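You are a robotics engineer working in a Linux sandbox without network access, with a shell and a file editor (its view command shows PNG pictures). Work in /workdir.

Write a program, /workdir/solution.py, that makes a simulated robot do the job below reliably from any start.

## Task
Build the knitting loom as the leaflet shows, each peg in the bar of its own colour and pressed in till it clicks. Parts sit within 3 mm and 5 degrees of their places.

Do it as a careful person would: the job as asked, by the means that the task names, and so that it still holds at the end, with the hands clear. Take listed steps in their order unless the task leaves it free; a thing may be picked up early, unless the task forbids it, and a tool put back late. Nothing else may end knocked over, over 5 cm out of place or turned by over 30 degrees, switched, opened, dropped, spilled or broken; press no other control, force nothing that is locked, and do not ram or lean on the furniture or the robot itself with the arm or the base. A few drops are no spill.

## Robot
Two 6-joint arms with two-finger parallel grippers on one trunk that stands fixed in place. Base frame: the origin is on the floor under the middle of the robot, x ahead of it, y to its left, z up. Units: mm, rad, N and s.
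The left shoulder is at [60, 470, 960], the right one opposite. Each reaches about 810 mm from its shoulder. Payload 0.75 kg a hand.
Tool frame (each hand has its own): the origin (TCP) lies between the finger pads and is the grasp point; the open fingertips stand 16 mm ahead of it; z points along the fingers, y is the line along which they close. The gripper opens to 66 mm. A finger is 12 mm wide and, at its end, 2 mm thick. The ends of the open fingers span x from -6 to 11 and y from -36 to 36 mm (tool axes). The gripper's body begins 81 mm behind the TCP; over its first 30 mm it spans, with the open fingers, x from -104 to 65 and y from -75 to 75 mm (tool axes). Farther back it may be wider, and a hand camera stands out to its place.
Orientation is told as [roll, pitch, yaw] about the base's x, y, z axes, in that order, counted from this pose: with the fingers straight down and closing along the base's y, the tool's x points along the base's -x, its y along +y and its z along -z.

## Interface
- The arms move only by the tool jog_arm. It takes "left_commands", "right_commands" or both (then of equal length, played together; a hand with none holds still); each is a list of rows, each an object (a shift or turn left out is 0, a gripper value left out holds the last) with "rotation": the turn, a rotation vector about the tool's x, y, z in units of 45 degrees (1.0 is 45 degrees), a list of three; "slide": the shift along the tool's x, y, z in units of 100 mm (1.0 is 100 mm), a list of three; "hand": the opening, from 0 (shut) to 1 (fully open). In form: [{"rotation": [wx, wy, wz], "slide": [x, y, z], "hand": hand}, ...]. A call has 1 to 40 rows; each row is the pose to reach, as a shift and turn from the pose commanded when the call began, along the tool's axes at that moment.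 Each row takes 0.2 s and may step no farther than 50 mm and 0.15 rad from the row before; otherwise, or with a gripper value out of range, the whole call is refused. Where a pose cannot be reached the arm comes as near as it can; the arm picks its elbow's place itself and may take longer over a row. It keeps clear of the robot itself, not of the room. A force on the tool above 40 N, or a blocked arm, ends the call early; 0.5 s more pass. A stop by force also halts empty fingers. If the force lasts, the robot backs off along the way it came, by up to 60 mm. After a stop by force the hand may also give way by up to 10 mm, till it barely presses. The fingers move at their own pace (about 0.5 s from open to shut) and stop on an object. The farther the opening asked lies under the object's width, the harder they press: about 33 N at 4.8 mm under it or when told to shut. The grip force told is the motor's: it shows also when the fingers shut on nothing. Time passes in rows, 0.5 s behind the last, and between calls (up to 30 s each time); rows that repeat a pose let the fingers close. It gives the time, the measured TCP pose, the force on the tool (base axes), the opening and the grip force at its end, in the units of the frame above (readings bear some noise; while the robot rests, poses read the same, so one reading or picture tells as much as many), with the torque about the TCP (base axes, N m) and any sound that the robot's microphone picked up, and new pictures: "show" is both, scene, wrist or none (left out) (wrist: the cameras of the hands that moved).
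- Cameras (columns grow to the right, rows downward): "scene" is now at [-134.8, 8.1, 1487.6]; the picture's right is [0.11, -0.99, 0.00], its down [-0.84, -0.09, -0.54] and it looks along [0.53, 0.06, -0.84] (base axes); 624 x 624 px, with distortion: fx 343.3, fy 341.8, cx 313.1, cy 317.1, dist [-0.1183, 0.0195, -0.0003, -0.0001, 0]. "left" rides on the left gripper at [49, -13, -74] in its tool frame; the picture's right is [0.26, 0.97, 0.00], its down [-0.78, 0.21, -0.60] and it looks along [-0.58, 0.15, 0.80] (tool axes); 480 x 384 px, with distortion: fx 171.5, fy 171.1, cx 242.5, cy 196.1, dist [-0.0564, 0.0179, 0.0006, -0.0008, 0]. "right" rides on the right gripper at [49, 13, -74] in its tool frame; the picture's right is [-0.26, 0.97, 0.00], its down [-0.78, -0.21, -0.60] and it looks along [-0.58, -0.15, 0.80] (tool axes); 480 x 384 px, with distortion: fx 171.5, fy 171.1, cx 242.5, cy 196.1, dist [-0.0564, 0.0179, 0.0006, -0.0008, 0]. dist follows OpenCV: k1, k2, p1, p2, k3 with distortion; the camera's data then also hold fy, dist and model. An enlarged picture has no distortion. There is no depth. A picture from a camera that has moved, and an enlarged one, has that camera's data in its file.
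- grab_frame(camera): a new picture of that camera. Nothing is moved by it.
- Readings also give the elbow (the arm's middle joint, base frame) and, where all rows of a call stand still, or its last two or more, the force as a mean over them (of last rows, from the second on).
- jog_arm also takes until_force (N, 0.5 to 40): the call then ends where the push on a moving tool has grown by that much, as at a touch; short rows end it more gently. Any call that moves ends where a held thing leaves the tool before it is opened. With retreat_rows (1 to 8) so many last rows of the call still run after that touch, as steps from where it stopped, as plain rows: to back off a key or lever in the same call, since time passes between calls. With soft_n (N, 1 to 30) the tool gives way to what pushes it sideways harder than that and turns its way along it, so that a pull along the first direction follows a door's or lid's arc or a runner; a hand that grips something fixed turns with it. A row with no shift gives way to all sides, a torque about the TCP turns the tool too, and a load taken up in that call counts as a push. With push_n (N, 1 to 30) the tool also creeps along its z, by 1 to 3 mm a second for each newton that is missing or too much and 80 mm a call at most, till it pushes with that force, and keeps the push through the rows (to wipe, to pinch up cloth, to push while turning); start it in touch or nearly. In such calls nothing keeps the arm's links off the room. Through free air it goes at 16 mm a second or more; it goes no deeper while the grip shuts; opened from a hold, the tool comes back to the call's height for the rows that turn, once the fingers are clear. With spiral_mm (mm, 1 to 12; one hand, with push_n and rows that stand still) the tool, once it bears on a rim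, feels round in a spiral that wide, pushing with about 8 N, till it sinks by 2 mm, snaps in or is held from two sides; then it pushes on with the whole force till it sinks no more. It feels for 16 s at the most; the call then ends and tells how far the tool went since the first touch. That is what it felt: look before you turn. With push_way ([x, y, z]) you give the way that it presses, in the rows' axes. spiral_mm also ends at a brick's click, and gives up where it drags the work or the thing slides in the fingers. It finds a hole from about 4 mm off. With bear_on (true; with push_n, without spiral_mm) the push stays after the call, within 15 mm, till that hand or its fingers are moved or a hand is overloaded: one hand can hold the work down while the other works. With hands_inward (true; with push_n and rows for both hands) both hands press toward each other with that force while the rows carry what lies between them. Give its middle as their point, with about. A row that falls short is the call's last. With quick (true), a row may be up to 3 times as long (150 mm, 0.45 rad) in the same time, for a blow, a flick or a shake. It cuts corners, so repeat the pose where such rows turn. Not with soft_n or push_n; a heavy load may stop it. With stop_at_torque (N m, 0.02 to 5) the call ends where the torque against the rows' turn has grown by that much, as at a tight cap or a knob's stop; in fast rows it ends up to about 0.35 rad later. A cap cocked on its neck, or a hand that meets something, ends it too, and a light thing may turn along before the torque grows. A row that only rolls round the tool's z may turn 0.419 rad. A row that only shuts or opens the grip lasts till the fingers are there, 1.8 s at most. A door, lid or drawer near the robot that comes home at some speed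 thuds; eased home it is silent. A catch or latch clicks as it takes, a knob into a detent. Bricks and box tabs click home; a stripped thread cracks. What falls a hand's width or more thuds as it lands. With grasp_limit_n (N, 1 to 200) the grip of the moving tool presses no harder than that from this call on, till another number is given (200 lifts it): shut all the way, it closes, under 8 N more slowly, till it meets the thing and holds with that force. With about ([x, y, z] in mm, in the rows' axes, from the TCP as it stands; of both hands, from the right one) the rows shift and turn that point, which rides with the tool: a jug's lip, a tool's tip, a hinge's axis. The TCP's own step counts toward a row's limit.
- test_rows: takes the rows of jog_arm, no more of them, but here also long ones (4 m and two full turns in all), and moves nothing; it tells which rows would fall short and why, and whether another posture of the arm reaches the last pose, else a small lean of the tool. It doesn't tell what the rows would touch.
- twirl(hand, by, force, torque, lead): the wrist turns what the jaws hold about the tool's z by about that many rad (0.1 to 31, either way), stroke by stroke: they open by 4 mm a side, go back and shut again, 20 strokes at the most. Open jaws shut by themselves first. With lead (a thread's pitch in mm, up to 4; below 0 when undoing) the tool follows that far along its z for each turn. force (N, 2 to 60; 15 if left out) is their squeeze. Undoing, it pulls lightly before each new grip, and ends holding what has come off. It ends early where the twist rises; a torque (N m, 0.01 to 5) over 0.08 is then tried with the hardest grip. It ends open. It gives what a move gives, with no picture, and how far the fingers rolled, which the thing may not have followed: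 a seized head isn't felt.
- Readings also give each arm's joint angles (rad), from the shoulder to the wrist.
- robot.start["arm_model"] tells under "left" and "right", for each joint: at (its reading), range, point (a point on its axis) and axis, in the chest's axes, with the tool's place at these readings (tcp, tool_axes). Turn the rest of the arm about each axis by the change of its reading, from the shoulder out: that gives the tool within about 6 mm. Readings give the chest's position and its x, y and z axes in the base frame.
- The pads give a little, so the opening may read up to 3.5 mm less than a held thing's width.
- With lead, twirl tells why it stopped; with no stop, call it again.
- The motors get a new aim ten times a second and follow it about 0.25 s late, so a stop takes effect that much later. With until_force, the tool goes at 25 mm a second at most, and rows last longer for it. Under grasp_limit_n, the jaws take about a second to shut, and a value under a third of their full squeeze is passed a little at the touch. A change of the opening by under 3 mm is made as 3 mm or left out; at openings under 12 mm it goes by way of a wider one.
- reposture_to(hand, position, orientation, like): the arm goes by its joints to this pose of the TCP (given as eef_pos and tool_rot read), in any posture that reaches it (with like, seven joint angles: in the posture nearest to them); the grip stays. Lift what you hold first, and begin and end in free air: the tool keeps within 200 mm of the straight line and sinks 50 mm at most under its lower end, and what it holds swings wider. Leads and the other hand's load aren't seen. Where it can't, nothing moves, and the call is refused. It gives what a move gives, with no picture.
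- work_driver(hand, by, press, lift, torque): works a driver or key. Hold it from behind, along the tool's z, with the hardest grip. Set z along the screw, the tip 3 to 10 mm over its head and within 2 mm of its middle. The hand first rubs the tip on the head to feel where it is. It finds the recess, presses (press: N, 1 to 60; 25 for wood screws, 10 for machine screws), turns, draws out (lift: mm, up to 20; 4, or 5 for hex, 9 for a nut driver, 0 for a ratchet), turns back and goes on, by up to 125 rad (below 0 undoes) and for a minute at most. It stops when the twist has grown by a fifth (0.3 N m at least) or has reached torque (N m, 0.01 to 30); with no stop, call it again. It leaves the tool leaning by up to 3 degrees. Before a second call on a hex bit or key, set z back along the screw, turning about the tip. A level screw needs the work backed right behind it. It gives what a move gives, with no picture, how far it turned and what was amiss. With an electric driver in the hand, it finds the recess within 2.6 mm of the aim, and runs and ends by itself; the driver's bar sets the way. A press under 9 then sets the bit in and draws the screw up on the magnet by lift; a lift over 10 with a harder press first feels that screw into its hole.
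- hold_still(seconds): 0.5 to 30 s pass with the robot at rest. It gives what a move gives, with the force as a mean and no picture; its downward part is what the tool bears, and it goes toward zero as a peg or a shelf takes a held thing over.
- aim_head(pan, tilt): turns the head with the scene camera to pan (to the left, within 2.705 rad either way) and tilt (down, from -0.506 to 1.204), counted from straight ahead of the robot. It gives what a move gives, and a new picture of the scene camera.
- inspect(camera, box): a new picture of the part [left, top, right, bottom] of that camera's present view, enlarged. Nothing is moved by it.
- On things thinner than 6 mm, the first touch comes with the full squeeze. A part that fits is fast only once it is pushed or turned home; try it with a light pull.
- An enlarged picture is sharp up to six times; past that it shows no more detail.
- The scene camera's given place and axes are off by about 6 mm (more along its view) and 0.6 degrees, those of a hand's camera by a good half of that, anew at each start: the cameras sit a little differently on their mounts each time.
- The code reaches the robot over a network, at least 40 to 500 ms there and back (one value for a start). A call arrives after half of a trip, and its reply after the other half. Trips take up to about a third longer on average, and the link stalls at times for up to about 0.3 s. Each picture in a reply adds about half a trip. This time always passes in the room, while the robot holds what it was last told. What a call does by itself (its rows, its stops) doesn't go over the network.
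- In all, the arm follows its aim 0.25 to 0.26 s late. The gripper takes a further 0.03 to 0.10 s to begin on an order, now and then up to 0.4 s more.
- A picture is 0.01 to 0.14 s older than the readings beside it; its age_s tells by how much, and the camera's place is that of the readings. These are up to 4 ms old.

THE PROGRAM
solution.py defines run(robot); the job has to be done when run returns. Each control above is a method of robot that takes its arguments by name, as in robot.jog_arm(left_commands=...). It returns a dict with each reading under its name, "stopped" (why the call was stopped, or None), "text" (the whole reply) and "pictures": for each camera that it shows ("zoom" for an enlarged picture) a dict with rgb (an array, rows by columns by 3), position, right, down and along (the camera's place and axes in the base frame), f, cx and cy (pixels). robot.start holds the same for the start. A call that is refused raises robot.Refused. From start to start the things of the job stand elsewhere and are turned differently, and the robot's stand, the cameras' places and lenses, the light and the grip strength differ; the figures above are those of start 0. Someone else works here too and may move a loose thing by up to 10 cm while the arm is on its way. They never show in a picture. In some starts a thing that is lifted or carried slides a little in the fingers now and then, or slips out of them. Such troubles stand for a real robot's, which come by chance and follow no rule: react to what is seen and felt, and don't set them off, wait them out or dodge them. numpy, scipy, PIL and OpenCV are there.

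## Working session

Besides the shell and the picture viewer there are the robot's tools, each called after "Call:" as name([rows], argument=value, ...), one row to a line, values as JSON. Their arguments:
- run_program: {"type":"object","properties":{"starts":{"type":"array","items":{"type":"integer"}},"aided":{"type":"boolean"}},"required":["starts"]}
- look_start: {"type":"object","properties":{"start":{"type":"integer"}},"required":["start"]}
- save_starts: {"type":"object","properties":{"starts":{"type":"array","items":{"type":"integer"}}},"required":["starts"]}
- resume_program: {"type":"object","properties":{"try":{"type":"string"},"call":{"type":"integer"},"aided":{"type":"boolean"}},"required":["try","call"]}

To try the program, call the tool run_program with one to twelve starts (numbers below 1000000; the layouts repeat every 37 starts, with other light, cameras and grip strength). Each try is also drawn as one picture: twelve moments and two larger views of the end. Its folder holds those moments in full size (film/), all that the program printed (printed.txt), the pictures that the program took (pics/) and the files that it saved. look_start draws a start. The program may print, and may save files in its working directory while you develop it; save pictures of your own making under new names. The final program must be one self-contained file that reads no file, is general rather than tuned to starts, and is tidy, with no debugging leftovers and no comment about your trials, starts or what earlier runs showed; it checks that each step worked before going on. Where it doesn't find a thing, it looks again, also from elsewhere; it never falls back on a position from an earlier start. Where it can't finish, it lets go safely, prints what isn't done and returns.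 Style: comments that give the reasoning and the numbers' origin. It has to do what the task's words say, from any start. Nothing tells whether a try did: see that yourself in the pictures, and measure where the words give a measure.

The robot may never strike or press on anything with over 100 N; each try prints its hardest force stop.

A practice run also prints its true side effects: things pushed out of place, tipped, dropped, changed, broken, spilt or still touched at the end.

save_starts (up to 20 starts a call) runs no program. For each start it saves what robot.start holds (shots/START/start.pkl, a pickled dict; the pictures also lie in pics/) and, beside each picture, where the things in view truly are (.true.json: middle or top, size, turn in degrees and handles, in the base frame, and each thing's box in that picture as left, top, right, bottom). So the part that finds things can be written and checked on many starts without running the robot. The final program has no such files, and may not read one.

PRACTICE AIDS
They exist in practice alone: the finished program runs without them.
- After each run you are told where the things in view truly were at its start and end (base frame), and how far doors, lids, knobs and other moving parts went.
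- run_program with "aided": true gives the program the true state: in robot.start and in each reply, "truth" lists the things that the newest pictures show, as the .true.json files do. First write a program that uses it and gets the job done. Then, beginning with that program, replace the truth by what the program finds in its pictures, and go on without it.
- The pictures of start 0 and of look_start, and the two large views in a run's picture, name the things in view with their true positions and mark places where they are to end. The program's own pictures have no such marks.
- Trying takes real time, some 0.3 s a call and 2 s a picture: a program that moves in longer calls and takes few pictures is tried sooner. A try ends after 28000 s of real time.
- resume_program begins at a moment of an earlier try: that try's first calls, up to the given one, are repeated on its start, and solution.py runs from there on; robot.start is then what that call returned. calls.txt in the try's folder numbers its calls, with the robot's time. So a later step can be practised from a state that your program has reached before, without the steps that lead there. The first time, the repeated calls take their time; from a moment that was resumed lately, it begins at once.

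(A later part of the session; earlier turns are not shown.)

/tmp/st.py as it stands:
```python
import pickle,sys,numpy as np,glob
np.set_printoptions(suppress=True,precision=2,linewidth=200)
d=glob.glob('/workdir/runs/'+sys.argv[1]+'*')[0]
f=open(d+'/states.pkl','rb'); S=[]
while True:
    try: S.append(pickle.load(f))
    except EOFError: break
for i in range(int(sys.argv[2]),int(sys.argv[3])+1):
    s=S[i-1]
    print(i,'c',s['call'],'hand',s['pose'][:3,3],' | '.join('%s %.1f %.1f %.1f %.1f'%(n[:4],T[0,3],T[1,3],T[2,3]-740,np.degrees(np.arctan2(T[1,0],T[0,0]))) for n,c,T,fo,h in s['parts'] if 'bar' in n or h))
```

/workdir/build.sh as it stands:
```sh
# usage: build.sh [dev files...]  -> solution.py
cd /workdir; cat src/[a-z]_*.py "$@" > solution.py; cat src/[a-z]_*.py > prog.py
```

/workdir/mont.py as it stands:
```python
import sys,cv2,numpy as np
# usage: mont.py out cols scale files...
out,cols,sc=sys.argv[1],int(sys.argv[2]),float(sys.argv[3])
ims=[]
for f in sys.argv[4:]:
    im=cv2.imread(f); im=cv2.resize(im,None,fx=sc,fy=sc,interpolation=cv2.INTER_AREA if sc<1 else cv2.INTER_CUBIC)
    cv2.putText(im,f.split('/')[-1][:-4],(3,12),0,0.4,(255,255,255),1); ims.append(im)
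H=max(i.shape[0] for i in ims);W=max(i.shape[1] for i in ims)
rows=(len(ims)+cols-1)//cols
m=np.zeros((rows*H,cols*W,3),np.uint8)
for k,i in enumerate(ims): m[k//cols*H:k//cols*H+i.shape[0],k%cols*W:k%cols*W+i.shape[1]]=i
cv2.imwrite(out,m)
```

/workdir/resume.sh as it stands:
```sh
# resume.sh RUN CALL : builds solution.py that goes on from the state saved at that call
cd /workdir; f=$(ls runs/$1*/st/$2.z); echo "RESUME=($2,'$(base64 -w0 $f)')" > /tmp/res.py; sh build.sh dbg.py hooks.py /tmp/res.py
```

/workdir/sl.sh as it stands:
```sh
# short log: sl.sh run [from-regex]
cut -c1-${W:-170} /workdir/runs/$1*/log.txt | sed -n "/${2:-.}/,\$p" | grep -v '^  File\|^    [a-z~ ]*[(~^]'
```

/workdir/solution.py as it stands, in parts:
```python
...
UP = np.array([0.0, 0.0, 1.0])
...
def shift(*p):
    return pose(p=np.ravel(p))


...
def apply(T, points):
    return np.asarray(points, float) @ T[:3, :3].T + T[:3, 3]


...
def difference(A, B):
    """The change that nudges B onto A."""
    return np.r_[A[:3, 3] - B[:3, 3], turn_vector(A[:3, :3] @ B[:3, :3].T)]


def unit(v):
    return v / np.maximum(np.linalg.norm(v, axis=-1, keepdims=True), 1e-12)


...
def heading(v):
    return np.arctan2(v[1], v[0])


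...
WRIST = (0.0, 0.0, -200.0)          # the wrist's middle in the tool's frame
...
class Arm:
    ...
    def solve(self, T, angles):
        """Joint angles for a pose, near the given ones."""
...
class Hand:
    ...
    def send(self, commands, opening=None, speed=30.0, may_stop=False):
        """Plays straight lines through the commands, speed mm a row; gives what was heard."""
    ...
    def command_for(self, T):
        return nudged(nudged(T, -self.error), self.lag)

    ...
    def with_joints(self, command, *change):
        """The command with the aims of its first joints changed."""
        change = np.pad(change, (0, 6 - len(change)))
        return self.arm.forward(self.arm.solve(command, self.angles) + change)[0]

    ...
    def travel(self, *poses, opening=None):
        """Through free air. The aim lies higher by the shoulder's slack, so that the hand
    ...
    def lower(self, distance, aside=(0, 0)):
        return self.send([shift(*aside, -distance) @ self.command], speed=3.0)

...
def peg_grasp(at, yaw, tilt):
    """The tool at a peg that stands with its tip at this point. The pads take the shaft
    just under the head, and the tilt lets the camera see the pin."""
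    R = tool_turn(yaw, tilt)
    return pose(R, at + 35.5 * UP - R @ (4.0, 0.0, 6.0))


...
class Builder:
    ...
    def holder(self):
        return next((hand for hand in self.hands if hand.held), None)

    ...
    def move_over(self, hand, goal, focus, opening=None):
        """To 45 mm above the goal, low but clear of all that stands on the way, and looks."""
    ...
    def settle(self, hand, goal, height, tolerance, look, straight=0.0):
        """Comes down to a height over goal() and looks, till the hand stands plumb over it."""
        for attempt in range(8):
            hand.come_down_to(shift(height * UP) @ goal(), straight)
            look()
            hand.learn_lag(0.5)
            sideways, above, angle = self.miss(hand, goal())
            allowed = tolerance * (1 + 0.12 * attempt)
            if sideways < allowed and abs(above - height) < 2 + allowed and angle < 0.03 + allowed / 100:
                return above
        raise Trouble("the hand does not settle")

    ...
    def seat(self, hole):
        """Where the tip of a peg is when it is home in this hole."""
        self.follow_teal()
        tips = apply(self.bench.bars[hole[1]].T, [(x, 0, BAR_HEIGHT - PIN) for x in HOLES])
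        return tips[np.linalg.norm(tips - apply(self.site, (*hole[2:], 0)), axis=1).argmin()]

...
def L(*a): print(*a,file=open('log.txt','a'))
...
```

View /workdir/m.png

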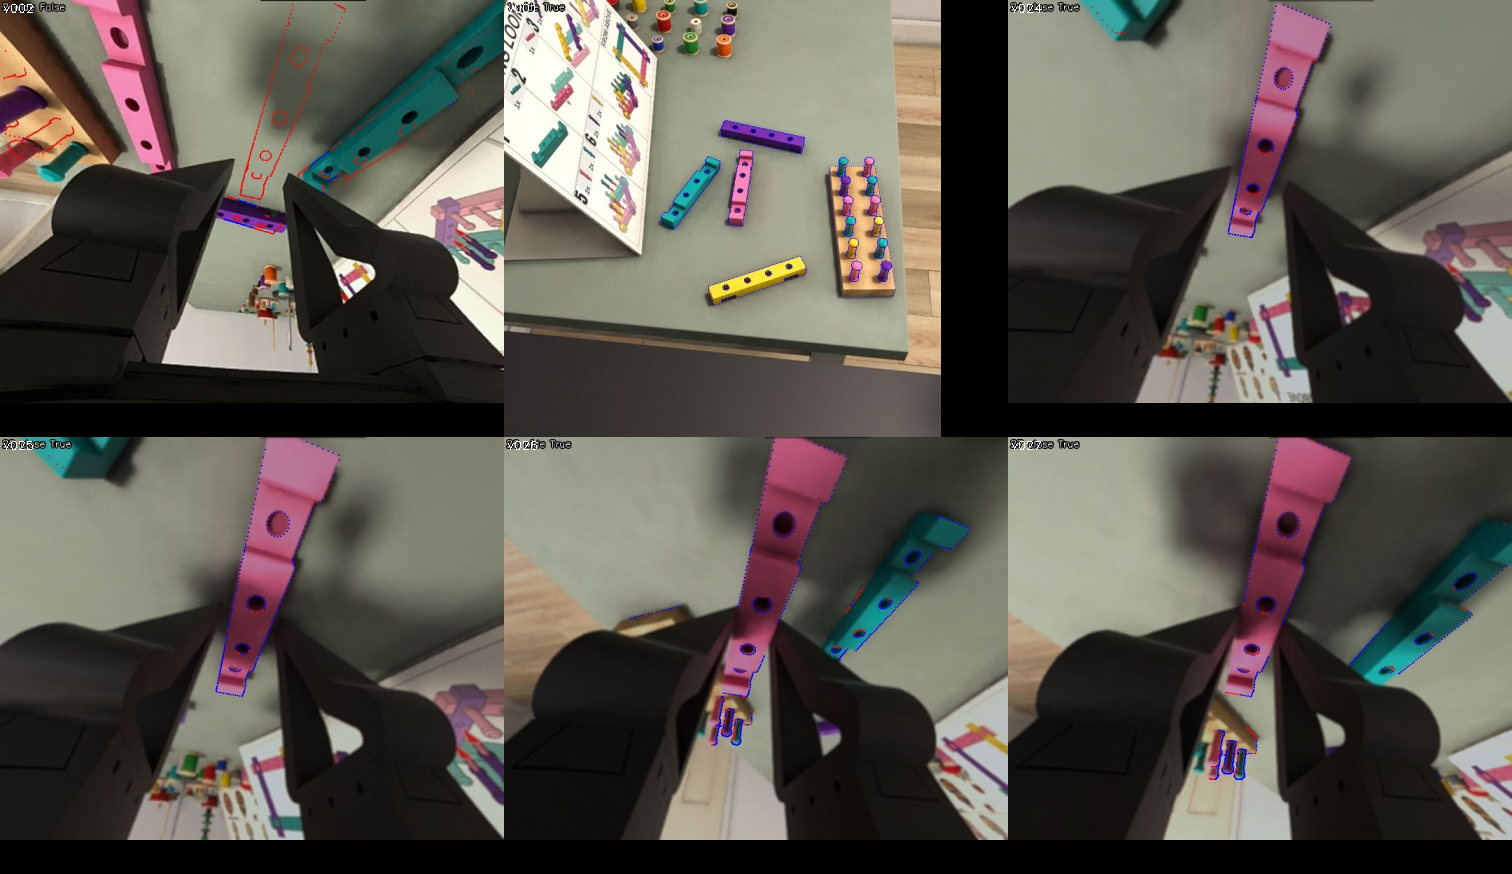

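```bash
cd /workdir && W=190 sh sl.sh 026_start12 'pick_bar.*yellow' | grep -v '^ v' | cut -c1-120 | tail -48 | head -38;  W=190 sh sl.sh 026_start10 | tail -28 | head -18 | cut -c1-170
```

```text
      miss 0.56 h5.4 a0.3 F[ 2. -1.  2.] w18.9 lag[-0.9  2.7 -6.5] 
      miss 1.06 h1.0 a0.7 F[-2.  4.  8.] w18.9 lag[-0.9  2.7 -6.5] 
      miss 0.54 h4.4 a0.3 F[-1. -0.  3.] w18.9 lag[-0.9  2.7 -6. ] 
      miss 0.46 h1.5 a0.3 F[-1.  2.  7.] w18.9 lag[-0.9  2.7 -6. ] 
pick_bar c84 t122 yellow bar
      choose_bar_grasp right [-10.07   0.    21.53] z[ 0.3   0.   -0.96] y[0. 1. 0.] True strain 0.0 
      seek yellow bar True 339.1 -31.9 47.3 250:0.53 (0.4s)
      miss 0.96 h21.7 a1.0 F[1. 2. 3.] w32.0 lag[-1.7  2.6  4.4] 
      seek_held 214:0.96 [-3.68 -0.65 23.46] x[-55.15   0.73  15.53] z[-15.47   2.89 -55.1 ] w19.3 
lay_bar c95 t143 right
      miss 1.25 h23.4 a0.5 F[1. 3. 3.] w19.3 lag[-1.1  3.3  9.4] 
      miss 1.56 h23.5 a0.1 F[2. 5. 3.] w19.3 lag[-0.4  3.7  8.8] 
      miss 1.20 h22.3 a0.2 F[1. 4. 2.] w19.3 lag[-0.8  4.   8.8] 
      miss 0.61 h21.9 a0.2 F[2. 4. 3.] w19.3 lag[-1.1  3.8  8.8] 
      miss 1.52 h11.9 a0.4 F[0. 2. 2.] w19.3 lag[-1.1  3.8  8.8] 
      miss 1.28 h23.1 a0.2 F[2. 4. 3.] w19.3 lag[-1.1  3.9  8.4] 
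      miss 0.72 h21.2 a0.2 F[2. 3. 3.] w19.3 lag[-1.3  3.7  8.7] 
      miss 1.79 h11.7 a0.8 F[2. 5. 2.] w19.3 lag[-1.3  3.7  8.7] 
      miss 1.78 h22.2 a0.4 F[0. 1. 2.] w19.3 lag[-1.2  3.8  8.7] 
      miss 0.58 h22.7 a0.2 F[2. 4. 2.] w19.3 lag[-1.2  3.5  8.4] 
      miss 0.90 h11.0 a0.4 F[1. 4. 3.] w19.3 lag[-1.2  3.5  8.4] 
      miss 1.75 h8.4 a0.7 F[0. 2. 5.] w19.3 lag[-1.2  3.5  8.4] 
      miss 0.57 h8.7 a4.3 F[-0. -2.  9.] w19.3 lag[-1.2  3.5  8.4] 
      press 6  F[-1.9 -3.7 15.2] (2.3s)
      miss 0.43 h8.8 a4.5 F[ 1.  2. 12.] w19.3 lag[-1.2  3.5  8.4] 
      miss 2.77 h22.1 a1.1 F[2. 4. 2.] w19.3 lag[-1.   3.5  8.4] 
      miss 0.33 h22.3 a0.3 F[1. 4. 3.] w19.3 lag[-0.9  3.7  8.5] 
      miss 0.41 h10.7 a0.6 F[-0.  2.  2.] w19.3 lag[-0.9  3.7  8.5] 
      miss 0.94 h8.5 a0.7 F[-3. -6.  4.] w19.3 lag[-0.9  3.7  8.5] 
      miss 0.41 h9.3 a4.7 F[-3. -7. 10.] w19.3 lag[-0.9  3.7  8.5] 
      press 6  F[ 0.1  2.  17. ] (2.5s)
      miss 0.46 h9.5 a4.8 F[ -5. -10.  10.] w19.3 lag[-0.9  3.7  8.5] 
      miss 2.47 h21.4 a0.6 F[2. 5. 3.] w19.3 lag[-1.1  4.1  8.5] 
      miss 0.13 h22.0 a0.0 F[2. 5. 3.] w19.3 lag[-1.2  4.2  8.6] 
      miss 1.43 h10.1 a1.2 F[-0. -1.  2.] w19.3 lag[-1.2  4.2  8.6] 
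Traceback (most recent call last):
set_peg c459 t665 right (4, 4, 45.0, -15.0)
 v168 c462 r wide w OK [ 0.9  3.4 -0.4 -0.5  0.3 -1.1] purplebb 113:0.90 purplepp 101:0.93  grip [20.5  0.1 36.9] [-25.   0. -52.]
 v169 c464 r close z OK [ 0.9  3.5 -1.  -0.4  0.2 -1.1] purplebb 101:0.63 purplepp 94:0.91  grip [20.5  0.3 36.4] [-25.  -0. -52.]
      miss 0.59 h33.5 a0.5 F[0. 2. 3.] w8.7 lag[-1.7  3.2  7.5] 
 v170 c466 r close z NO [ 0.9  3.5 -1.  -0.4  0.2 -1.1] purplebb 73:0.48 purplepp 100:0.98  grip [20.5  0.3 36.4] [-25.  -0. -52.]
 v171 c467 r wide w NO [ 0.9  3.5 -1.  -0.4  0.2 -1.1] purplebb 82:0.46 purplepp 95:0.92  grip [20.5  0.3 36.4] [-25.  -0. -52.]
 v172 c467 r FIRST w NO [ 0.9  3.5 -1.  -0.4  0.2 -1.1] purplebb 82:0.46 purplepp 95:0.89  grip [20.5  0.3 36.4] [-25.  -0. -52.]
      seek teal bar True 367.4 131.9 -4.8 57:0.02 (2.2s)
 v173 c467 r wide w NO [ 0.9  3.5 -1.  -0.4  0.2 -1.1] purplebb 82:0.46 purplepp 95:0.93  grip [20.5  0.3 36.4] [-25.  -0. -52.]
Traceback (most recent call last):
```

```bash
cd /workdir && W=190 sh sl.sh 026_start11 | tail -42 | head -32 | cut -c1-170
```

```text
   TEXT 370 jog_arm heard: snap
      press 16 snap F[-1.1  0.6 21.2] (9.5s)
pick_peg c373 t660 (4, 4, 45.0, 15.0)
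      choose_peg right [473.41 -46.38] yaw 0.71 off -0.09 tilt 0.55 
 v138 c376 r wide w OK [ 7.8 -6.5  0.6  0.9  0.1  0.5] racka 155:0.99  
 v139 c378 r close z OK [ 7.7 -6.6  0.7  0.9  0.1  0.5] purplepp 138:0.98  
      miss 0.55 h26.3 a0.3 F[2. 3. 4.] w20.8 lag[-0.8 -2.8 -8.6] 
 v140 c380 r close z OK [ 7.9 -6.6  0.3  0.9  0.1  0.5] purplepp 136:0.99  
 v141 c383 r close z OK [ 7.9 -6.6  0.4  0.9  0.1  0.5] purplepp 98:0.98  grip [20.7  0.2 34.3] [-29.   0. -49.]
set_peg c383 t676 right (4, 4, 45.0, 15.0)
 v142 c386 r wide w OK [ 5.3 -7.   1.8  1.   0.3  0.7] purplebb 114:0.94 purplepp 95:0.98  grip [20.6 -0.1 35. ] [-29.   0. -49.]
 v143 c388 r close z OK [ 5.4 -7.   1.4  0.9  0.2  0.7] purplebb 112:0.92 purplepp 86:0.97  grip [20.6 -0.1 35.1] [-29.   0. -49.]
      miss 2.75 h35.2 a0.6 F[2. 4. 4.] w8.8 lag[ 0.8 -1.8 -7.1] 
 v144 c390 r close z OK [ 5.5 -7.1  1.2  0.9  0.2  0.7] purplebb 96:0.82 purplepp 92:0.98  grip [20.9 -0.1 34.7] [-30.   0. -49.]
      miss 1.78 h15.8 a0.9 F[-4. -6.  3.] w8.8 lag[ 0.6 -1.3 -5.9] 
 v145 c392 r close z OK [ 5.4 -7.1  1.2  0.8  0.1  0.7] purplebb 105:0.83 purplepp 87:0.95  grip [20.6 -0.3 35.4] [-30.   1. -49.]
      miss 1.63 h18.5 a0.8 F[0. 1. 3.] w8.8 lag[-0.  -1.3 -6.4] 
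 v146 c394 r close z OK [ 5.5 -7.1  1.2  0.8  0.1  0.7] purplebb 101:0.87 purplepp 94:0.88  grip [20.6 -0.3 35.4] [-30.   1. -49.]
      miss 1.32 h18.6 a0.2 F[1. 1. 3.] w8.8 lag[-0.3 -1.7 -6.7] 
 v147 c396 r close z OK [ 5.5 -7.   1.2  0.8  0.1  0.7] purplebb 94:0.83 purplepp 89:0.89  grip [20.6 -0.3 35.4] [-30.   1. -49.]
      miss 1.98 h15.3 a0.8 F[ -7. -10.   3.] w8.8 lag[-0.4 -0.6 -5.4] 
 v148 c398 r close z OK [ 5.5 -7.1  1.1  0.9  0.1  0.7] purplebb 97:0.82 purplepp 95:0.91  grip [20.6 -0.3 35.5] [-30.   1. -49.]
      miss 1.29 h16.2 a0.2 F[ -5. -10.   3.] w8.8 lag[-0.2 -0.2 -4.6] 
 v149 c400 r close z OK [ 5.5 -7.1  1.3  0.8  0.1  0.7] purplebb 102:0.85 purplepp 83:0.96  grip [20.6 -0.4 35.4] [-30.   1. -49.]
      miss 2.14 h23.3 a0.8 F[2. 4. 4.] w8.8 lag[-0.6 -0.9 -7.1] 
 v150 c402 r close z OK [ 5.5 -7.1  1.3  0.8  0.1  0.7] purplebb 106:0.83 purplepp 92:0.90  grip [20.8 -0.3 35.3] [-30.   1. -49.]
      miss 1.40 h18.7 a0.4 F[ 1. -0.  2.] w8.8 lag[-1.  -1.6 -7.5] 
 v151 c404 r close z OK [ 5.5 -7.1  1.4  0.8  0.1  0.7] purplebb 101:0.90 purplepp 91:0.94  grip [20.7 -0.3 35.4] [-30.   1. -49.]
      miss 1.23 h20.1 a0.3 F[2. 5. 3.] w8.8 lag[-0.5 -1.9 -8.5] 
Traceback (most recent call last):
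```

```bash
cd /workdir/runs; python3 ../mont.py ../m.png 3 0.7 026_start19/v028.jpg 026_start10/v170.jpg 026_start10/v171.jpg $(for n in $(grep -B1 'h8.5 a0.7\|h9.3 a4.7\|h10.7 a0.6' 026_start12/log.txt | grep -o '^ v[0-9]*'); do echo 026_start12/$n.jpg; done); python3 /tmp/st.py 026_start12 50 58
```

```text
50 c 126 hand [299.65  75.94 765.87] teal 345.2 129.6 0.0 -0.8 | pink 343.3 40.2 0.0 -1.5 | purp 630.3 123.8 0.0 -65.7 | yell 299.7 86.5 5.4 88.6
51 c 129 hand [299.98  76.39 765.83] teal 345.7 129.9 0.0 -0.9 | pink 343.7 40.7 0.0 -1.6 | purp 630.3 123.8 0.0 -65.7 | yell 300.1 87.0 5.4 88.6
52 c 132 hand [300.19  77.65 783.16] teal 344.1 129.2 0.0 -0.0 | pink 343.4 39.9 0.0 -0.6 | purp 630.3 123.8 0.0 -65.7 | yell 300.0 86.5 21.9 88.6
53 c 134 hand [298.68  75.55 783.22] teal 344.0 129.3 0.0 0.0 | pink 343.3 40.0 0.0 -0.5 | purp 630.3 123.8 0.0 -65.7 | yell 298.6 84.6 22.1 89.5
54 c 136 hand [298.58  75.32 771.58] teal 343.5 129.1 0.0 0.4 | pink 343.4 39.7 0.0 -0.1 | purp 630.3 123.8 0.0 -65.7 | yell 298.5 84.4 10.5 89.5
55 c 138 hand [299.12  75.48 769.29] teal 343.5 129.1 0.0 0.6 | pink 343.7 39.7 0.0 0.1 | purp 630.3 123.8 0.0 -65.7 | yell 299.0 84.5 8.2 89.6
56 c 140 hand [299.45  76.79 765.8 ] teal 344.7 130.2 0.0 -0.3 | pink 343.7 40.8 0.0 -0.8 | purp 630.3 123.8 0.0 -65.7 | yell 299.4 86.5 5.7 89.4
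57 c 143 hand [299.91  77.18 765.93] teal 345.1 130.6 0.0 -0.3 | pink 344.0 41.3 0.0 -0.9 | purp 630.3 123.8 0.0 -65.7 | yell 299.9 86.9 5.8 89.4
58 c 146 hand [300.42  78.42 782.22] teal 344.4 129.2 0.0 0.3 | pink 344.1 39.8 0.0 -0.3 | purp 630.3 123.8 0.0 -65.7 | yell 300.4 86.5 21.3 89.3
```

View /workdir/m.png

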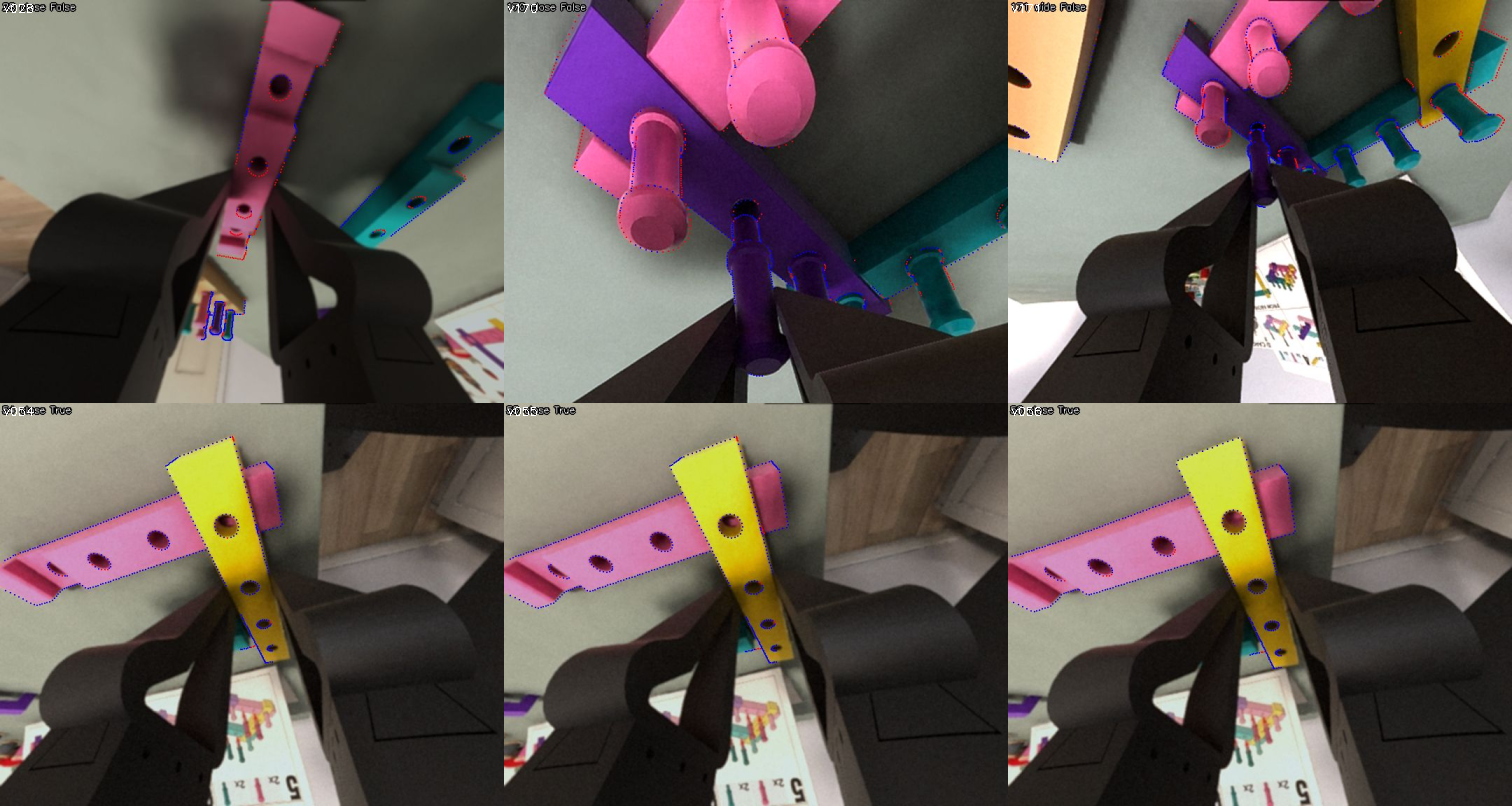

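```bash
cd /workdir; python3 /tmp/st.py 026_start12 14 40 | cut -c1-150 | awk 'NR%2==1'; grep -n 'v03[0-6]' runs/026_start12/log.txt | cut -c1-170; cd runs/026_start12; python3 ../../mont.py ../../m.png 3 0.7 v029.jpg v030.jpg v031.jpg v034.jpg v036.jpg v037.jpg
```

```text
14 c 37 hand [476.99 155.85 781.61] teal 473.6 155.8 -0.0 1.5 | pink 445.2 85.7 -0.0 26.3 | yell 340.0 -43.8 0.0 50.9 | purp 630.3 123.8 0.0 -65.7
16 c 45 hand [356.19 133.23 801.82] pink 445.0 85.7 -0.0 26.2 | yell 340.0 -43.8 0.0 50.9 | purp 630.3 123.8 0.0 -65.7 | teal 352.9 133.1 43.4 -0.1
18 c 49 hand [355.93 133.37 758.38] pink 445.0 85.7 -0.0 26.2 | yell 340.0 -43.8 0.0 50.9 | purp 630.3 123.8 0.0 -65.7 | teal 352.5 133.4 -0.0 -0.1
20 c 55 hand [446.39  87.41 805.53] teal 352.6 133.4 0.0 0.1 | pink 444.8 85.5 -0.0 26.1 | yell 340.0 -43.8 0.0 50.9 | purp 630.3 123.8 0.0 -65.7
22 c 59 hand [447.8   88.24 760.83] teal 352.6 133.4 0.0 0.1 | pink 444.7 85.6 -0.0 25.9 | yell 340.0 -43.8 0.0 50.9 | purp 630.3 123.8 0.0 -65.7
24 c 67 hand [357.73  41.59 765.62] teal 352.6 133.0 -0.0 0.4 | yell 340.0 -43.8 0.0 50.9 | purp 630.3 123.8 0.0 -65.7 | pink 353.7 41.9 5.4 0.6
26 c 71 hand [358.04  42.87 761.46] teal 352.5 133.1 0.0 0.2 | yell 340.0 -43.8 0.0 50.9 | purp 630.3 123.8 0.0 -65.7 | pink 353.9 43.0 1.2 0.4
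28 c 76 hand [357.1   43.81 760.71] teal 352.5 133.0 -0.0 0.1 | yell 340.0 -43.8 0.0 50.9 | purp 630.3 123.8 0.0 -65.7 | pink 352.9 44.0 0.5 0.1
30 c 81 hand [356.99  42.66 761.53] teal 352.5 133.0 -0.0 0.1 | yell 340.0 -43.8 0.0 50.9 | purp 630.3 123.8 0.0 -65.7 | pink 353.0 42.7 1.3 0.1
32 c 88 hand [335.56 -54.32 795.09] teal 351.9 132.4 0.0 0.8 | pink 352.9 42.8 0.0 0.2 | yell 340.0 -43.8 0.0 50.9 | purp 630.3 123.8 0.0 -65.7
34 c 88 hand [338.2  -53.35 795.91] teal 349.8 131.7 0.0 0.3 | pink 349.9 42.0 0.0 -0.2 | yell 342.8 -30.2 0.0 46.2 | purp 630.3 123.8 0.0 -65.7
36 c 92 hand [337.33 -37.76 761.92] teal 348.5 130.1 0.0 -1.7 | pink 345.4 40.5 0.0 -2.3 | yell 342.7 -29.5 0.0 46.5 | purp 630.3 123.8 0.0 -65.7
38 c 100 hand [301.69  76.13 784.74] teal 347.9 129.9 0.0 -1.9 | pink 344.5 40.3 0.0 -2.6 | purp 630.3 123.8 0.0 -65.7 | yell 301.8 86.0 23.3 87.4
40 c 104 hand [302.12  76.27 783.63] teal 347.9 129.5 0.0 -1.8 | pink 344.6 40.2 0.0 -2.6 | purp 630.3 123.8 0.0 -65.7 | yell 302.2 86.1 22.2 87.7
69: v030 c81 l close w OK [16.2 17.5  1.   1.2  3.5 -0.4] tealbarb 122:0.92 pinkbarb 199:0.97  grip [ 7.3  0.1 19.3] [-10.   0. -56.]
71: v031 c84 l wide w OK [15.8 17.4  0.6  1.2  3.2 -0.6] tealbarb 274:0.99 pinkbarb 301:0.94 ODD yellowbb 199:0.02 
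74: v032 c88 r wide w NO [0. 0. 0. 0. 0. 0.] yellowbb 225:0.11  
75: v033 c88 r FIRST w NO [0. 0. 0. 0. 0. 0.] yellowbb 225:0.11  
77: v034 c88 r wide w OK [ 2.6  1.   0.8  0.9 -0.9 -1. ] yellowbb 259:0.68  
78: v035 c90 r close w OK [ 3.8  2.1  0.5  0.6 -0.2 -1. ] yellowbb 315:0.85  
80: v036 c92 r close w OK [ 4.4  2.   0.7  0.3  0.2 -1. ] yellowbb 315:0.91  
```

View /workdir/m.png

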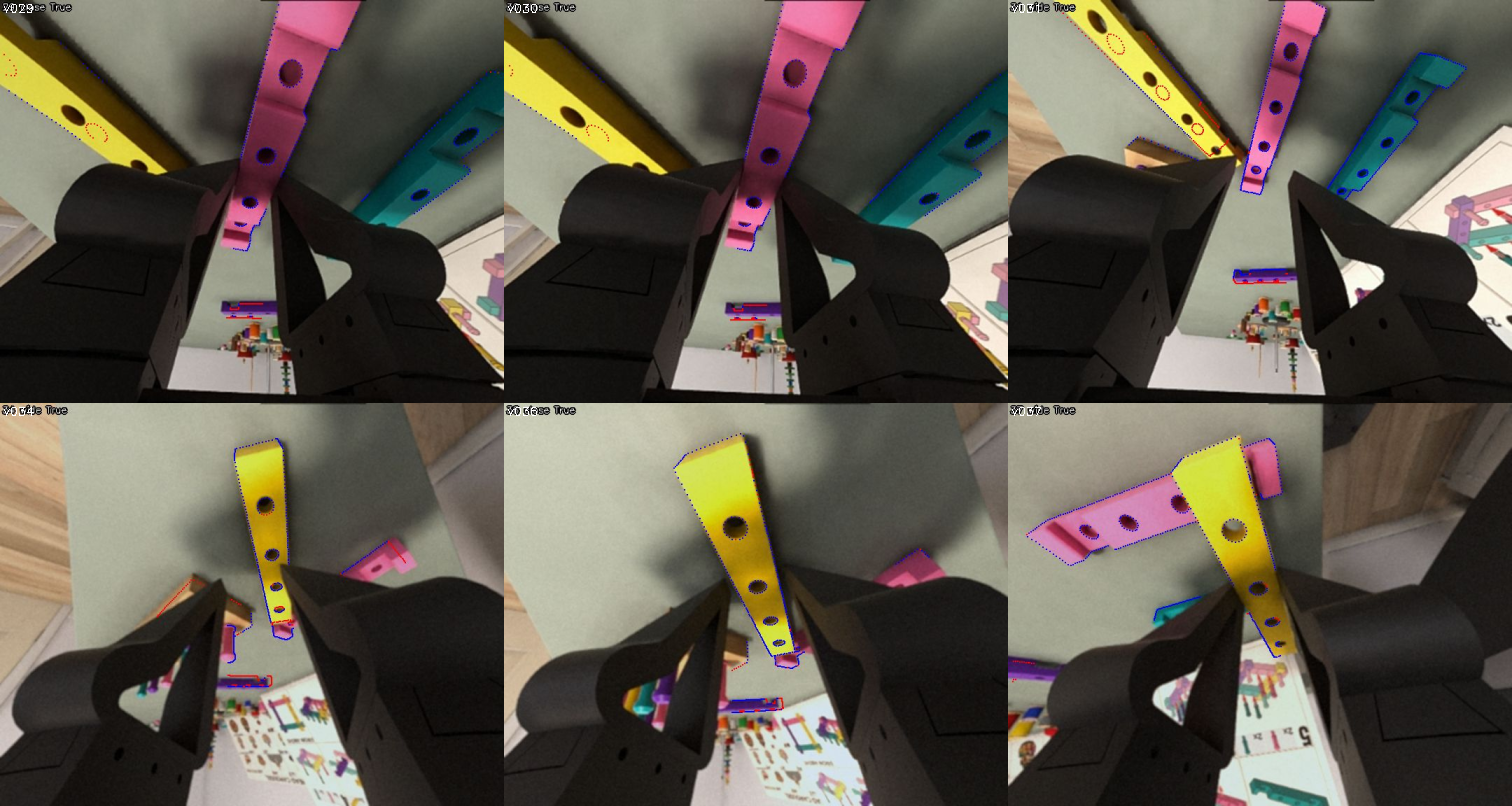

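```bash
cd /workdir; W=160 sh sl.sh 026_start12 'v001' | head -24; python3 /tmp/st.py 026_start12 1 13 | cut -c1-150 | awk 'NR%3==1'; cd runs/026_start12; python3 ../../mont.py ../../m.png 3 0.55 v004.jpg v005.jpg v007.jpg v008.jpg v009.jpg v010.jpg
```

```text
 v001 c9 h wide z OK [ 2.3  0.8 -4.5 -0.2  0.4 -0.5]   
      choose_site 352.0 88.0 0.0 (0.8s)
pick_bar c9 t12 yellow bar
      choose_bar_grasp left [-3.  0. 20.] z[ 0.  0. -1.] y[-0. -1.  0.] True strain 0.0 
 v002 c12 l wide w NO [0. 0. 0. 0. 0. 0.] yellowbb 235:0.15  
 v003 c12 l FIRST w NO [0. 0. 0. 0. 0. 0.] yellowbb 232:0.12  
      seek yellow bar True 328.0 39.1 77.9 278:0.42 (0.4s)
 v004 c12 l wide w OK [ 0.5  1.2  2.8 -1.1  0.4 -0. ] yellowbb 253:0.99  
pick_bar c12 t25 yellow bar
      choose_bar_grasp left [-3.  0. 20.] z[ 0.  0. -1.] y[-0. -1.  0.] True strain 0.0 
 v005 c15 l wide w OK [ 1.1  1.7  2.7 -1.4  0.3 -0. ] yellowbb 311:0.96  
 v006 c17 l close w OK [ 1.5  1.4  2.9 -1.2  0.4 -0. ] yellowbb 311:0.98  
      miss 0.60 h20.1 a0.3 F[ 0. -3.  2.] w32.0 lag[-2.8  4.2 -6.4] 
 v007 c19 l close w OK [ 2.   1.3  2.6 -1.1  0.4 -0. ] yellowbb 297:0.95  
      seek_held 211:0.96 [ 1.5   0.25 20.3 ] x[57.3   0.45  0.57] z[  0.58  -1.53 -57.28] w19.1 
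      choose_aside 340.0 -44.0 51.4 (0.3s)
lay_bar c22 t38 left
 v008 c25 l wide w OK [ 2.   1.3  2.7 -1.1  0.4 -0. ] yellowbb 210:0.99  grip [ 1.4  0.3 20.3] [  1.  -2. -57.]
 v009 c27 l close w OK [ 2.   1.3  2.7 -1.1  0.4 -0. ] yellowbb 214:0.96  grip [ 1.4  0.3 20.3] [  1.  -1. -57.]
      miss 0.91 h1.1 a0.7 F[ 3. -6.  2.] w19.1 lag[-0.8  1.3 -0.4] 
 v010 c29 l close w OK [ 2.   1.3  2.7 -1.1  0.4 -0. ] yellowbb 213:0.96  grip [ 1.5  0.2 20.3] [  0.  -1. -57.]
      miss 0.99 h1.1 a0.8 F[-2.  1.  3.] w19.1 lag[-0.8  1.3 -0.4] 
 v011 c32 l wide w OK [ 0.9  1.8  3.4 -1.4  1.9 -0.1] yellowbb 311:0.99 ODD racka 68:0.02 
pick_bar c32 t51 teal bar
1 c 9 hand [452.33  50.81 735.49] teal 474.1 156.3 -0.0 1.7 | pink 445.4 85.9 -0.0 26.2 | yell 338.3 57.5 -0.0 76.0 | purp 630.3 123.8 0.0 -65.7
4 c 12 hand [340.03  52.71 807.53] teal 474.1 156.3 -0.0 1.7 | pink 445.4 85.9 -0.0 26.2 | yell 327.9 38.9 0.0 77.9 | purp 630.3 123.8 0.0 -65.7
7 c 19 hand [327.43  36.94 761.71] teal 474.1 156.3 -0.0 1.7 | pink 445.4 85.9 -0.0 26.2 | yell 326.2 39.6 -0.0 77.7 | purp 630.3 123.8 0.0 -65.7
10 c 29 hand [339.22 -44.57 761.01] teal 474.1 156.3 -0.0 1.7 | pink 445.4 85.9 -0.0 26.2 | purp 630.3 123.8 0.0 -65.7 | yell 340.0 -42.9 0.7 51.4
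13 c 35 hand [488.58 169.16 810.89] teal 473.8 155.9 -0.0 1.7 | pink 445.5 85.9 -0.0 26.4 | yell 340.0 -43.8 0.0 50.9 | purp 630.3 123.8 0.0 -65.7
```

View /workdir/m.png

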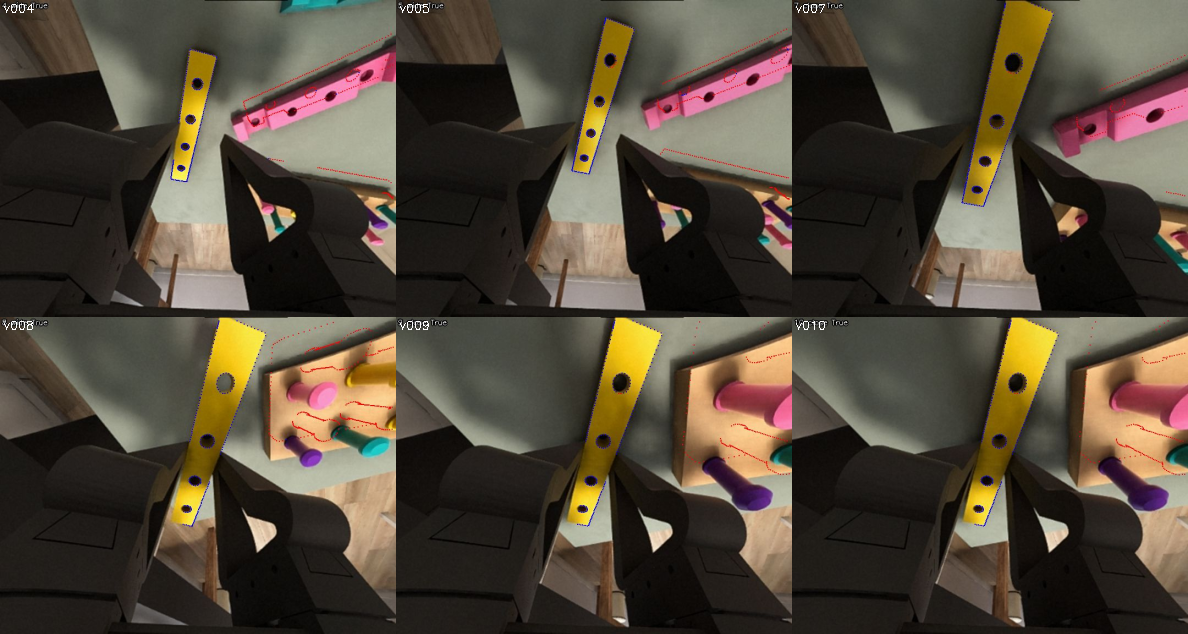

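```bash
cd /workdir
cat > /tmp/x.py <<'EOF'
def work(self):
    hand=self.holder(); hole=(4,4,45.0,15.0); rng=np.random.default_rng(0)
    T0=peg_grasp(self.seat(hole)+55*UP,heading(self.seat(hole)-hand.arm.shoulder)-0.3,0.52)
    self.move_over(hand,T0,[self.bench.bars[4]])
    L('span',np.linalg.norm(apply(T0,WRIST)-hand.arm.shoulder),'slack',hand.slack,hand.angles)
    out=unit((T0[:3,3]-hand.arm.shoulder)*(1,1,0)); side=np.cross(UP,out); B=np.array([out,side,UP])
    def rec():
        d=difference(hand.command,hand.reading); q=(hand.arm.solve(hand.command,hand.angles)-hand.arm.solve(hand.reading,hand.angles))*1000
        return np.r_[B@d[:3],q]
    def down(T,straight,slope,step,shares=(1,1,1,.7,.45,.25,.12,.04,0)):
        command=hand.command_for(T); top=shift(straight*UP+slope*out)@command
        away=apply(hand.with_joints(top,0.014,-hand.slack-0.02,-0.035),WRIST)-apply(top,WRIST)
        way=[shift(s*away)@top for s in shares]
        if straight: way+=[shift(z*(straight*UP+slope*out))@command for z in np.linspace(1,0,int(straight//step)+2)[1:]]
        way.insert(0,shift(straight*UP)@hand.with_joints(hand.command,0,-hand.slack))
        hand.send(way,speed=25.0)
    for name,a in (('A',(12,0,4)),('B',(12,2,4)),('C',(0,0,4))):
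        R=[]
        for i in range(7):
            down(shift(rng.normal(0,.7,3))@T0,*a); r=rec(); hand.lower(13); R.append(np.r_[r,rec()])
        L(name); L(np.array(R).round(1))
Builder.work=work
EOF
sh resume.sh 026_start11 383; cat solution.py /tmp/x.py > /tmp/s.py; cp /tmp/s.py solution.py
```

```text
ls: cannot access 'runs/026_start11*/st/383.z': No such file or directory
```

Call:
resume_program(try="026_start11", call=383, aided=true)

```text
start 11: the program ran to its end; ended at 676 s after 0 calls; force stops 0; side effects: loom peg is still touched; picture: runs/027_start11/film.png
truly, at the start (base frame, mm): loom bar middle [432.0, 172.0, 749.0], turned -6.0 degrees; loom bar middle [484.0, 72.0, 749.0], turned 28.0 degrees; loom bar middle [368.0, 65.0, 749.0], turned 72.0 degrees; loom bar middle [603.0, 138.0, 749.0], turned 107.0 degrees; loom peg middle [356.0, -73.0, 770.0], turned 88.0 degrees; loom peg middle [464.0, -77.0, 770.0], turned 88.0 degrees; loom peg middle [321.0, -34.0, 770.0], turned 88.0 degrees; loom peg middle [429.0, -38.0, 770.0], turned 88.0 degrees; loom peg middle [393.0, -37.0, 770.0], turned 88.0 degrees; loom peg middle [501.0, -40.0, 770.0], turned 88.0 degrees; loom peg middle [428.0, -76.0, 770.0], turned 88.0 degrees; loom peg middle [500.0, -78.0, 770.0], turned 88.0 degrees; loom peg middle [357.0, -35.0, 770.0], turned 88.0 degrees; loom peg middle [392.0, -75.0, 770.0], turned 88.0 degrees; loom peg middle [465.0, -39.0, 770.0], turned 88.0 degrees; loom peg middle [320.0, -72.0, 770.0], turned 88.0 degrees
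truly, at the end (base frame, mm): loom bar middle [378.0, 131.0, 749.0], turned -16.0 degrees; loom bar middle [354.0, 44.0, 749.0], turned -16.0 degrees; loom bar middle [323.0, 100.0, 749.0], turned 74.0 degrees; loom bar middle [409.0, 75.0, 749.0], turned 75.0 degrees; loom peg middle [334.0, 143.0, 768.0], turned 84.0 degrees; loom peg middle [363.0, 135.0, 768.0], turned 147.0 degrees; loom peg middle [397.0, 32.0, 768.0], turned 98.0 degrees; loom peg middle [311.0, 57.0, 768.0], turned 55.0 degrees; loom peg middle [421.0, 118.0, 768.0], turned 91.0 degrees; loom peg middle [392.0, 127.0, 768.0], turned 132.0 degrees; loom peg middle [340.0, 48.0, 768.0], turned 123.0 degrees; loom peg middle [368.0, 40.0, 768.0], turned 68.0 degrees; loom peg middle [361.0, -34.0, 770.0], turned 88.0 degrees; loom peg middle [395.0, -73.0, 770.0], turned 84.0 degrees; loom peg middle [467.0, -42.0, 819.0], turned 73.0 degrees; loom peg middle [323.0, -68.0, 770.0], turned 86.0 degrees
zlib.error: Error -5 while decompressing data: incomplete or truncated stream
```

```bash
cd /workdir; cat runs/027*/log.txt | cut -c1-170 | tail -32
```

```text
Traceback (most recent call last):
  File "solution.py", line 1573, in run
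    SPY[0].n=RESUME[0]; b=Upk(io.BytesIO(zlib.decompress(base64.b64decode(RESUME[1])))).load(); b.work()
                                         ~~~~~~~~~~~~~~~^^^^^^^^^^^^^^^^^^^^^^^^^^^^^
zlib.error: Error -5 while decompressing data: incomplete or truncated stream

END calls 383 clock 0 real 0
```

```bash
cd /workdir; sed -i 's/hand=self.holder(); hole=(4,4,45.0,15.0);/hole=(4,4,45.0,15.0); hand=self.pick_peg(hole);/' /tmp/x.py; sh resume.sh 026_start11 373; cat /tmp/x.py >> solution.py
```

```text
(no output)
```

Call:
resume_program(try="026_start11", call=373, aided=true)

```text
start 11: the program ran to its end; ended at 798 s after 55 calls; force stops 0; side effects: loom peg is still touched; loom peg does not stay where it was left; picture: runs/028_start11/film.png
truly, at the start (base frame, mm): loom bar middle [432.0, 172.0, 749.0], turned -6.0 degrees; loom bar middle [484.0, 72.0, 749.0], turned 28.0 degrees; loom bar middle [368.0, 65.0, 749.0], turned 72.0 degrees; loom bar middle [603.0, 138.0, 749.0], turned 107.0 degrees; loom peg middle [356.0, -73.0, 770.0], turned 88.0 degrees; loom peg middle [464.0, -77.0, 770.0], turned 88.0 degrees; loom peg middle [321.0, -34.0, 770.0], turned 88.0 degrees; loom peg middle [429.0, -38.0, 770.0], turned 88.0 degrees; loom peg middle [393.0, -37.0, 770.0], turned 88.0 degrees; loom peg middle [501.0, -40.0, 770.0], turned 88.0 degrees; loom peg middle [428.0, -76.0, 770.0], turned 88.0 degrees; loom peg middle [500.0, -78.0, 770.0], turned 88.0 degrees; loom peg middle [357.0, -35.0, 770.0], turned 88.0 degrees; loom peg middle [392.0, -75.0, 770.0], turned 88.0 degrees; loom peg middle [465.0, -39.0, 770.0], turned 88.0 degrees; loom peg middle [320.0, -72.0, 770.0], turned 88.0 degrees
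truly, at the end (base frame, mm): loom bar middle [378.0, 131.0, 749.0], turned -16.0 degrees; loom bar middle [354.0, 44.0, 749.0], turned -16.0 degrees; loom bar middle [323.0, 100.0, 749.0], turned 74.0 degrees; loom bar middle [409.0, 75.0, 749.0], turned 75.0 degrees; loom peg middle [334.0, 143.0, 768.0], turned 84.0 degrees; loom peg middle [363.0, 135.0, 768.0], turned 147.0 degrees; loom peg middle [397.0, 32.0, 768.0], turned 98.0 degrees; loom peg middle [311.0, 57.0, 768.0], turned 55.0 degrees; loom peg middle [421.0, 118.0, 768.0], turned 91.0 degrees; loom peg middle [392.0, 127.0, 768.0], turned 132.0 degrees; loom peg middle [340.0, 48.0, 768.0], turned 123.0 degrees; loom peg middle [368.0, 40.0, 768.0], turned 68.0 degrees; loom peg middle [360.0, -34.0, 770.0], turned 87.0 degrees; loom peg middle [393.0, -74.0, 770.0], turned 84.0 degrees; loom peg middle [416.0, 91.0, 817.0], turned 74.0 degrees; loom peg middle [321.0, -68.0, 770.0], turned 86.0 degrees
```

```bash
cd /workdir; cat runs/028*/log.txt | cut -c1-170 | tail -27
```

```text
 v005 c386 r wide w OK [ 3.7 -6.9  0.7  0.8 -0.1  0.9] purplebb 131:0.95 purplepp 96:0.94  grip [20.3 -0.1 34.6] [-28.  -0. -50.]
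span 567.4086653978524 slack 0.043935349965527684 [ 1.08  0.9   0.81 -0.24  0.98  0.47]
A
[[ -2.7  -0.9  -9.4  -0.7   2.4  25.4  -6.2 -20.6  10.2  -2.   -0.6  -7.6  -0.2   5.4  13.6  -5.  -11.8   8.4]
 [ -2.1  -1.   -8.6  -2.7   8.7   8.3   4.7  -5.8  -2.2  -2.6  -0.7  -8.4  -2.5   5.   15.6   4.9 -12.   -1.6]
 [ -2.1   0.3  -7.8  -0.1   0.1  25.2  -0.9 -22.3   7.8  -3.4   0.1  -7.6  -0.2  -0.5  23.8   0.1 -14.    4.1]
 [ -2.9   0.1  -9.4  -0.1   4.8  19.3  -0.5 -13.2   1.2  -3.8  -0.3  -9.1   0.1   1.7  24.5  -3.6 -14.2   3.8]
 [ -2.8  -1.8 -10.   -2.8   6.4  18.2  -1.4 -13.4   4.8  -2.7  -1.   -8.5  -1.4   6.4  13.1  -1.3  -8.2   4.9]
 [ -2.5  -0.7  -8.9  -1.   10.4   5.4   0.6  -0.4   3.4  -3.2  -0.6  -9.3  -0.7   7.9  11.7  -0.4  -4.1   4.9]
 [ -2.2  -0.6  -7.6  -1.5   1.6  21.   -0.1 -17.5   4.7  -2.3  -0.5  -8.2  -1.6   2.1  22.2   0.5 -19.7   2.8]]
B
[[ -2.8  -1.  -10.1  -1.4   5.2  21.   -2.5 -15.8   7.8  -2.8  -0.7 -10.6  -0.9   8.5  16.   -2.7 -12.9   5.5]
 [ -3.7  -1.2  -8.2  -3.1  -1.1  26.    4.5 -14.    0.7  -2.2  -1.   -9.3  -2.5  10.    8.2   4.4  -6.9  -1.8]
 [ -3.5  -0.8 -10.   -1.9  -0.1  31.8  -0.5 -23.5   7.1  -1.9  -0.7  -6.8  -2.1   2.4  17.    2.4 -15.2   2.8]
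 [ -2.7  -0.4 -10.4  -1.3   6.3  19.8   0.8 -16.   -0.3  -3.   -0.6  -9.4  -1.5   4.9  19.2   1.2 -14.1  -1.1]
 [ -3.6  -1.6  -9.1  -3.4  -2.7  33.3   1.1 -23.1  -1.5  -3.2  -0.9  -9.9  -1.6   2.8  25.5  -2.  -19.5   1.7]
 [ -3.8  -0.5 -11.1  -1.1   1.6  31.1  -1.7 -21.9   7.9  -2.6  -0.6  -8.   -0.9   3.1  18.7  -2.2 -13.7   7.3]
 [ -4.   -0.1  -9.9  -0.8  -3.1  37.3  -0.4 -26.1   5.   -2.3   0.5  -6.9  -0.2  -1.2  25.1   0.8 -21.6   2. ]]
C
[[ -2.4  -0.9  -8.8  -2.3   5.8  15.2   2.5 -11.3   0.3  -2.5   0.   -9.4  -0.9   6.9  15.3   2.5 -12.6  -0. ]
 [ -0.5  -1.   -4.4  -2.1   2.3  10.4   0.3 -13.    2.2  -2.8  -1.   -8.8  -1.3   4.4  18.8  -2.8 -13.7   5.9]
 [ -1.4  -1.2  -7.1  -1.6   2.1  19.5  -3.9 -19.4   5.9  -2.7  -0.8  -9.8  -0.6   5.7  19.7  -4.8 -16.4   5.5]
 [ -2.1  -0.6  -9.3  -1.2   7.4  14.7  -0.7 -13.3   1.8  -3.3  -0.7 -10.2  -1.7   6.   19.2   1.2 -13.   -1. ]
 [ -3.5  -0.8 -11.1  -0.6   4.2  26.3  -4.9 -18.2   8.3  -3.8  -0.6  -8.6  -0.8  -2.3  31.5  -3.3 -21.1   5.1]
 [ -3.7  -1.1  -9.2  -2.4  -3.2  35.2  -0.3 -25.    2.3  -3.7  -0.9 -10.9  -2.    2.9  28.1   0.  -20.9   0.5]
 [ -3.   -2.2  -9.9  -3.3   1.5  28.7  -3.5 -23.    4.9  -3.1  -1.5  -9.3  -2.5   2.8  23.6  -1.1 -17.9   1.7]]
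END calls 428 clock 797.4 real 87
```

```bash
cd /workdir; python3 - <<'EOF'
s=open('/tmp/x.py').read()
s=s.replace("T0=peg_grasp(self.seat(hole)+55*UP,heading(self.seat(hole)-hand.arm.shoulder)-0.3,0.52)","at=np.array([500,23,764.]); T0=peg_grasp(at,heading(at-hand.arm.shoulder)-0.3,0.52)")
s=s.replace("self.move_over(hand,T0,[self.bench.bars[4]])","hand.travel(shift(50*UP)@hand.pose,shift(80*UP)@T0)")
s=s.replace("q=(hand.arm.solve(hand.command,hand.angles)-hand.arm.solve(hand.reading,hand.angles))*1000","q=(hand.arm.solve(hand.command,hand.angles)-hand.angles)[:3]*1000")
s=s.replace("return np.r_[B@d[:3],q]","return np.r_[B@d[:3],q,hand.force@out]")
s=s.replace("('C',(0,0,4))):","('C',(0,0,4)),('D',(12,4,6))):").replace("range(7)","range(8)")
open('/tmp/x.py','w').write(s)
EOF
sh resume.sh 026_start11 373; cat /tmp/x.py >> solution.py
```

```text
(no output)
```

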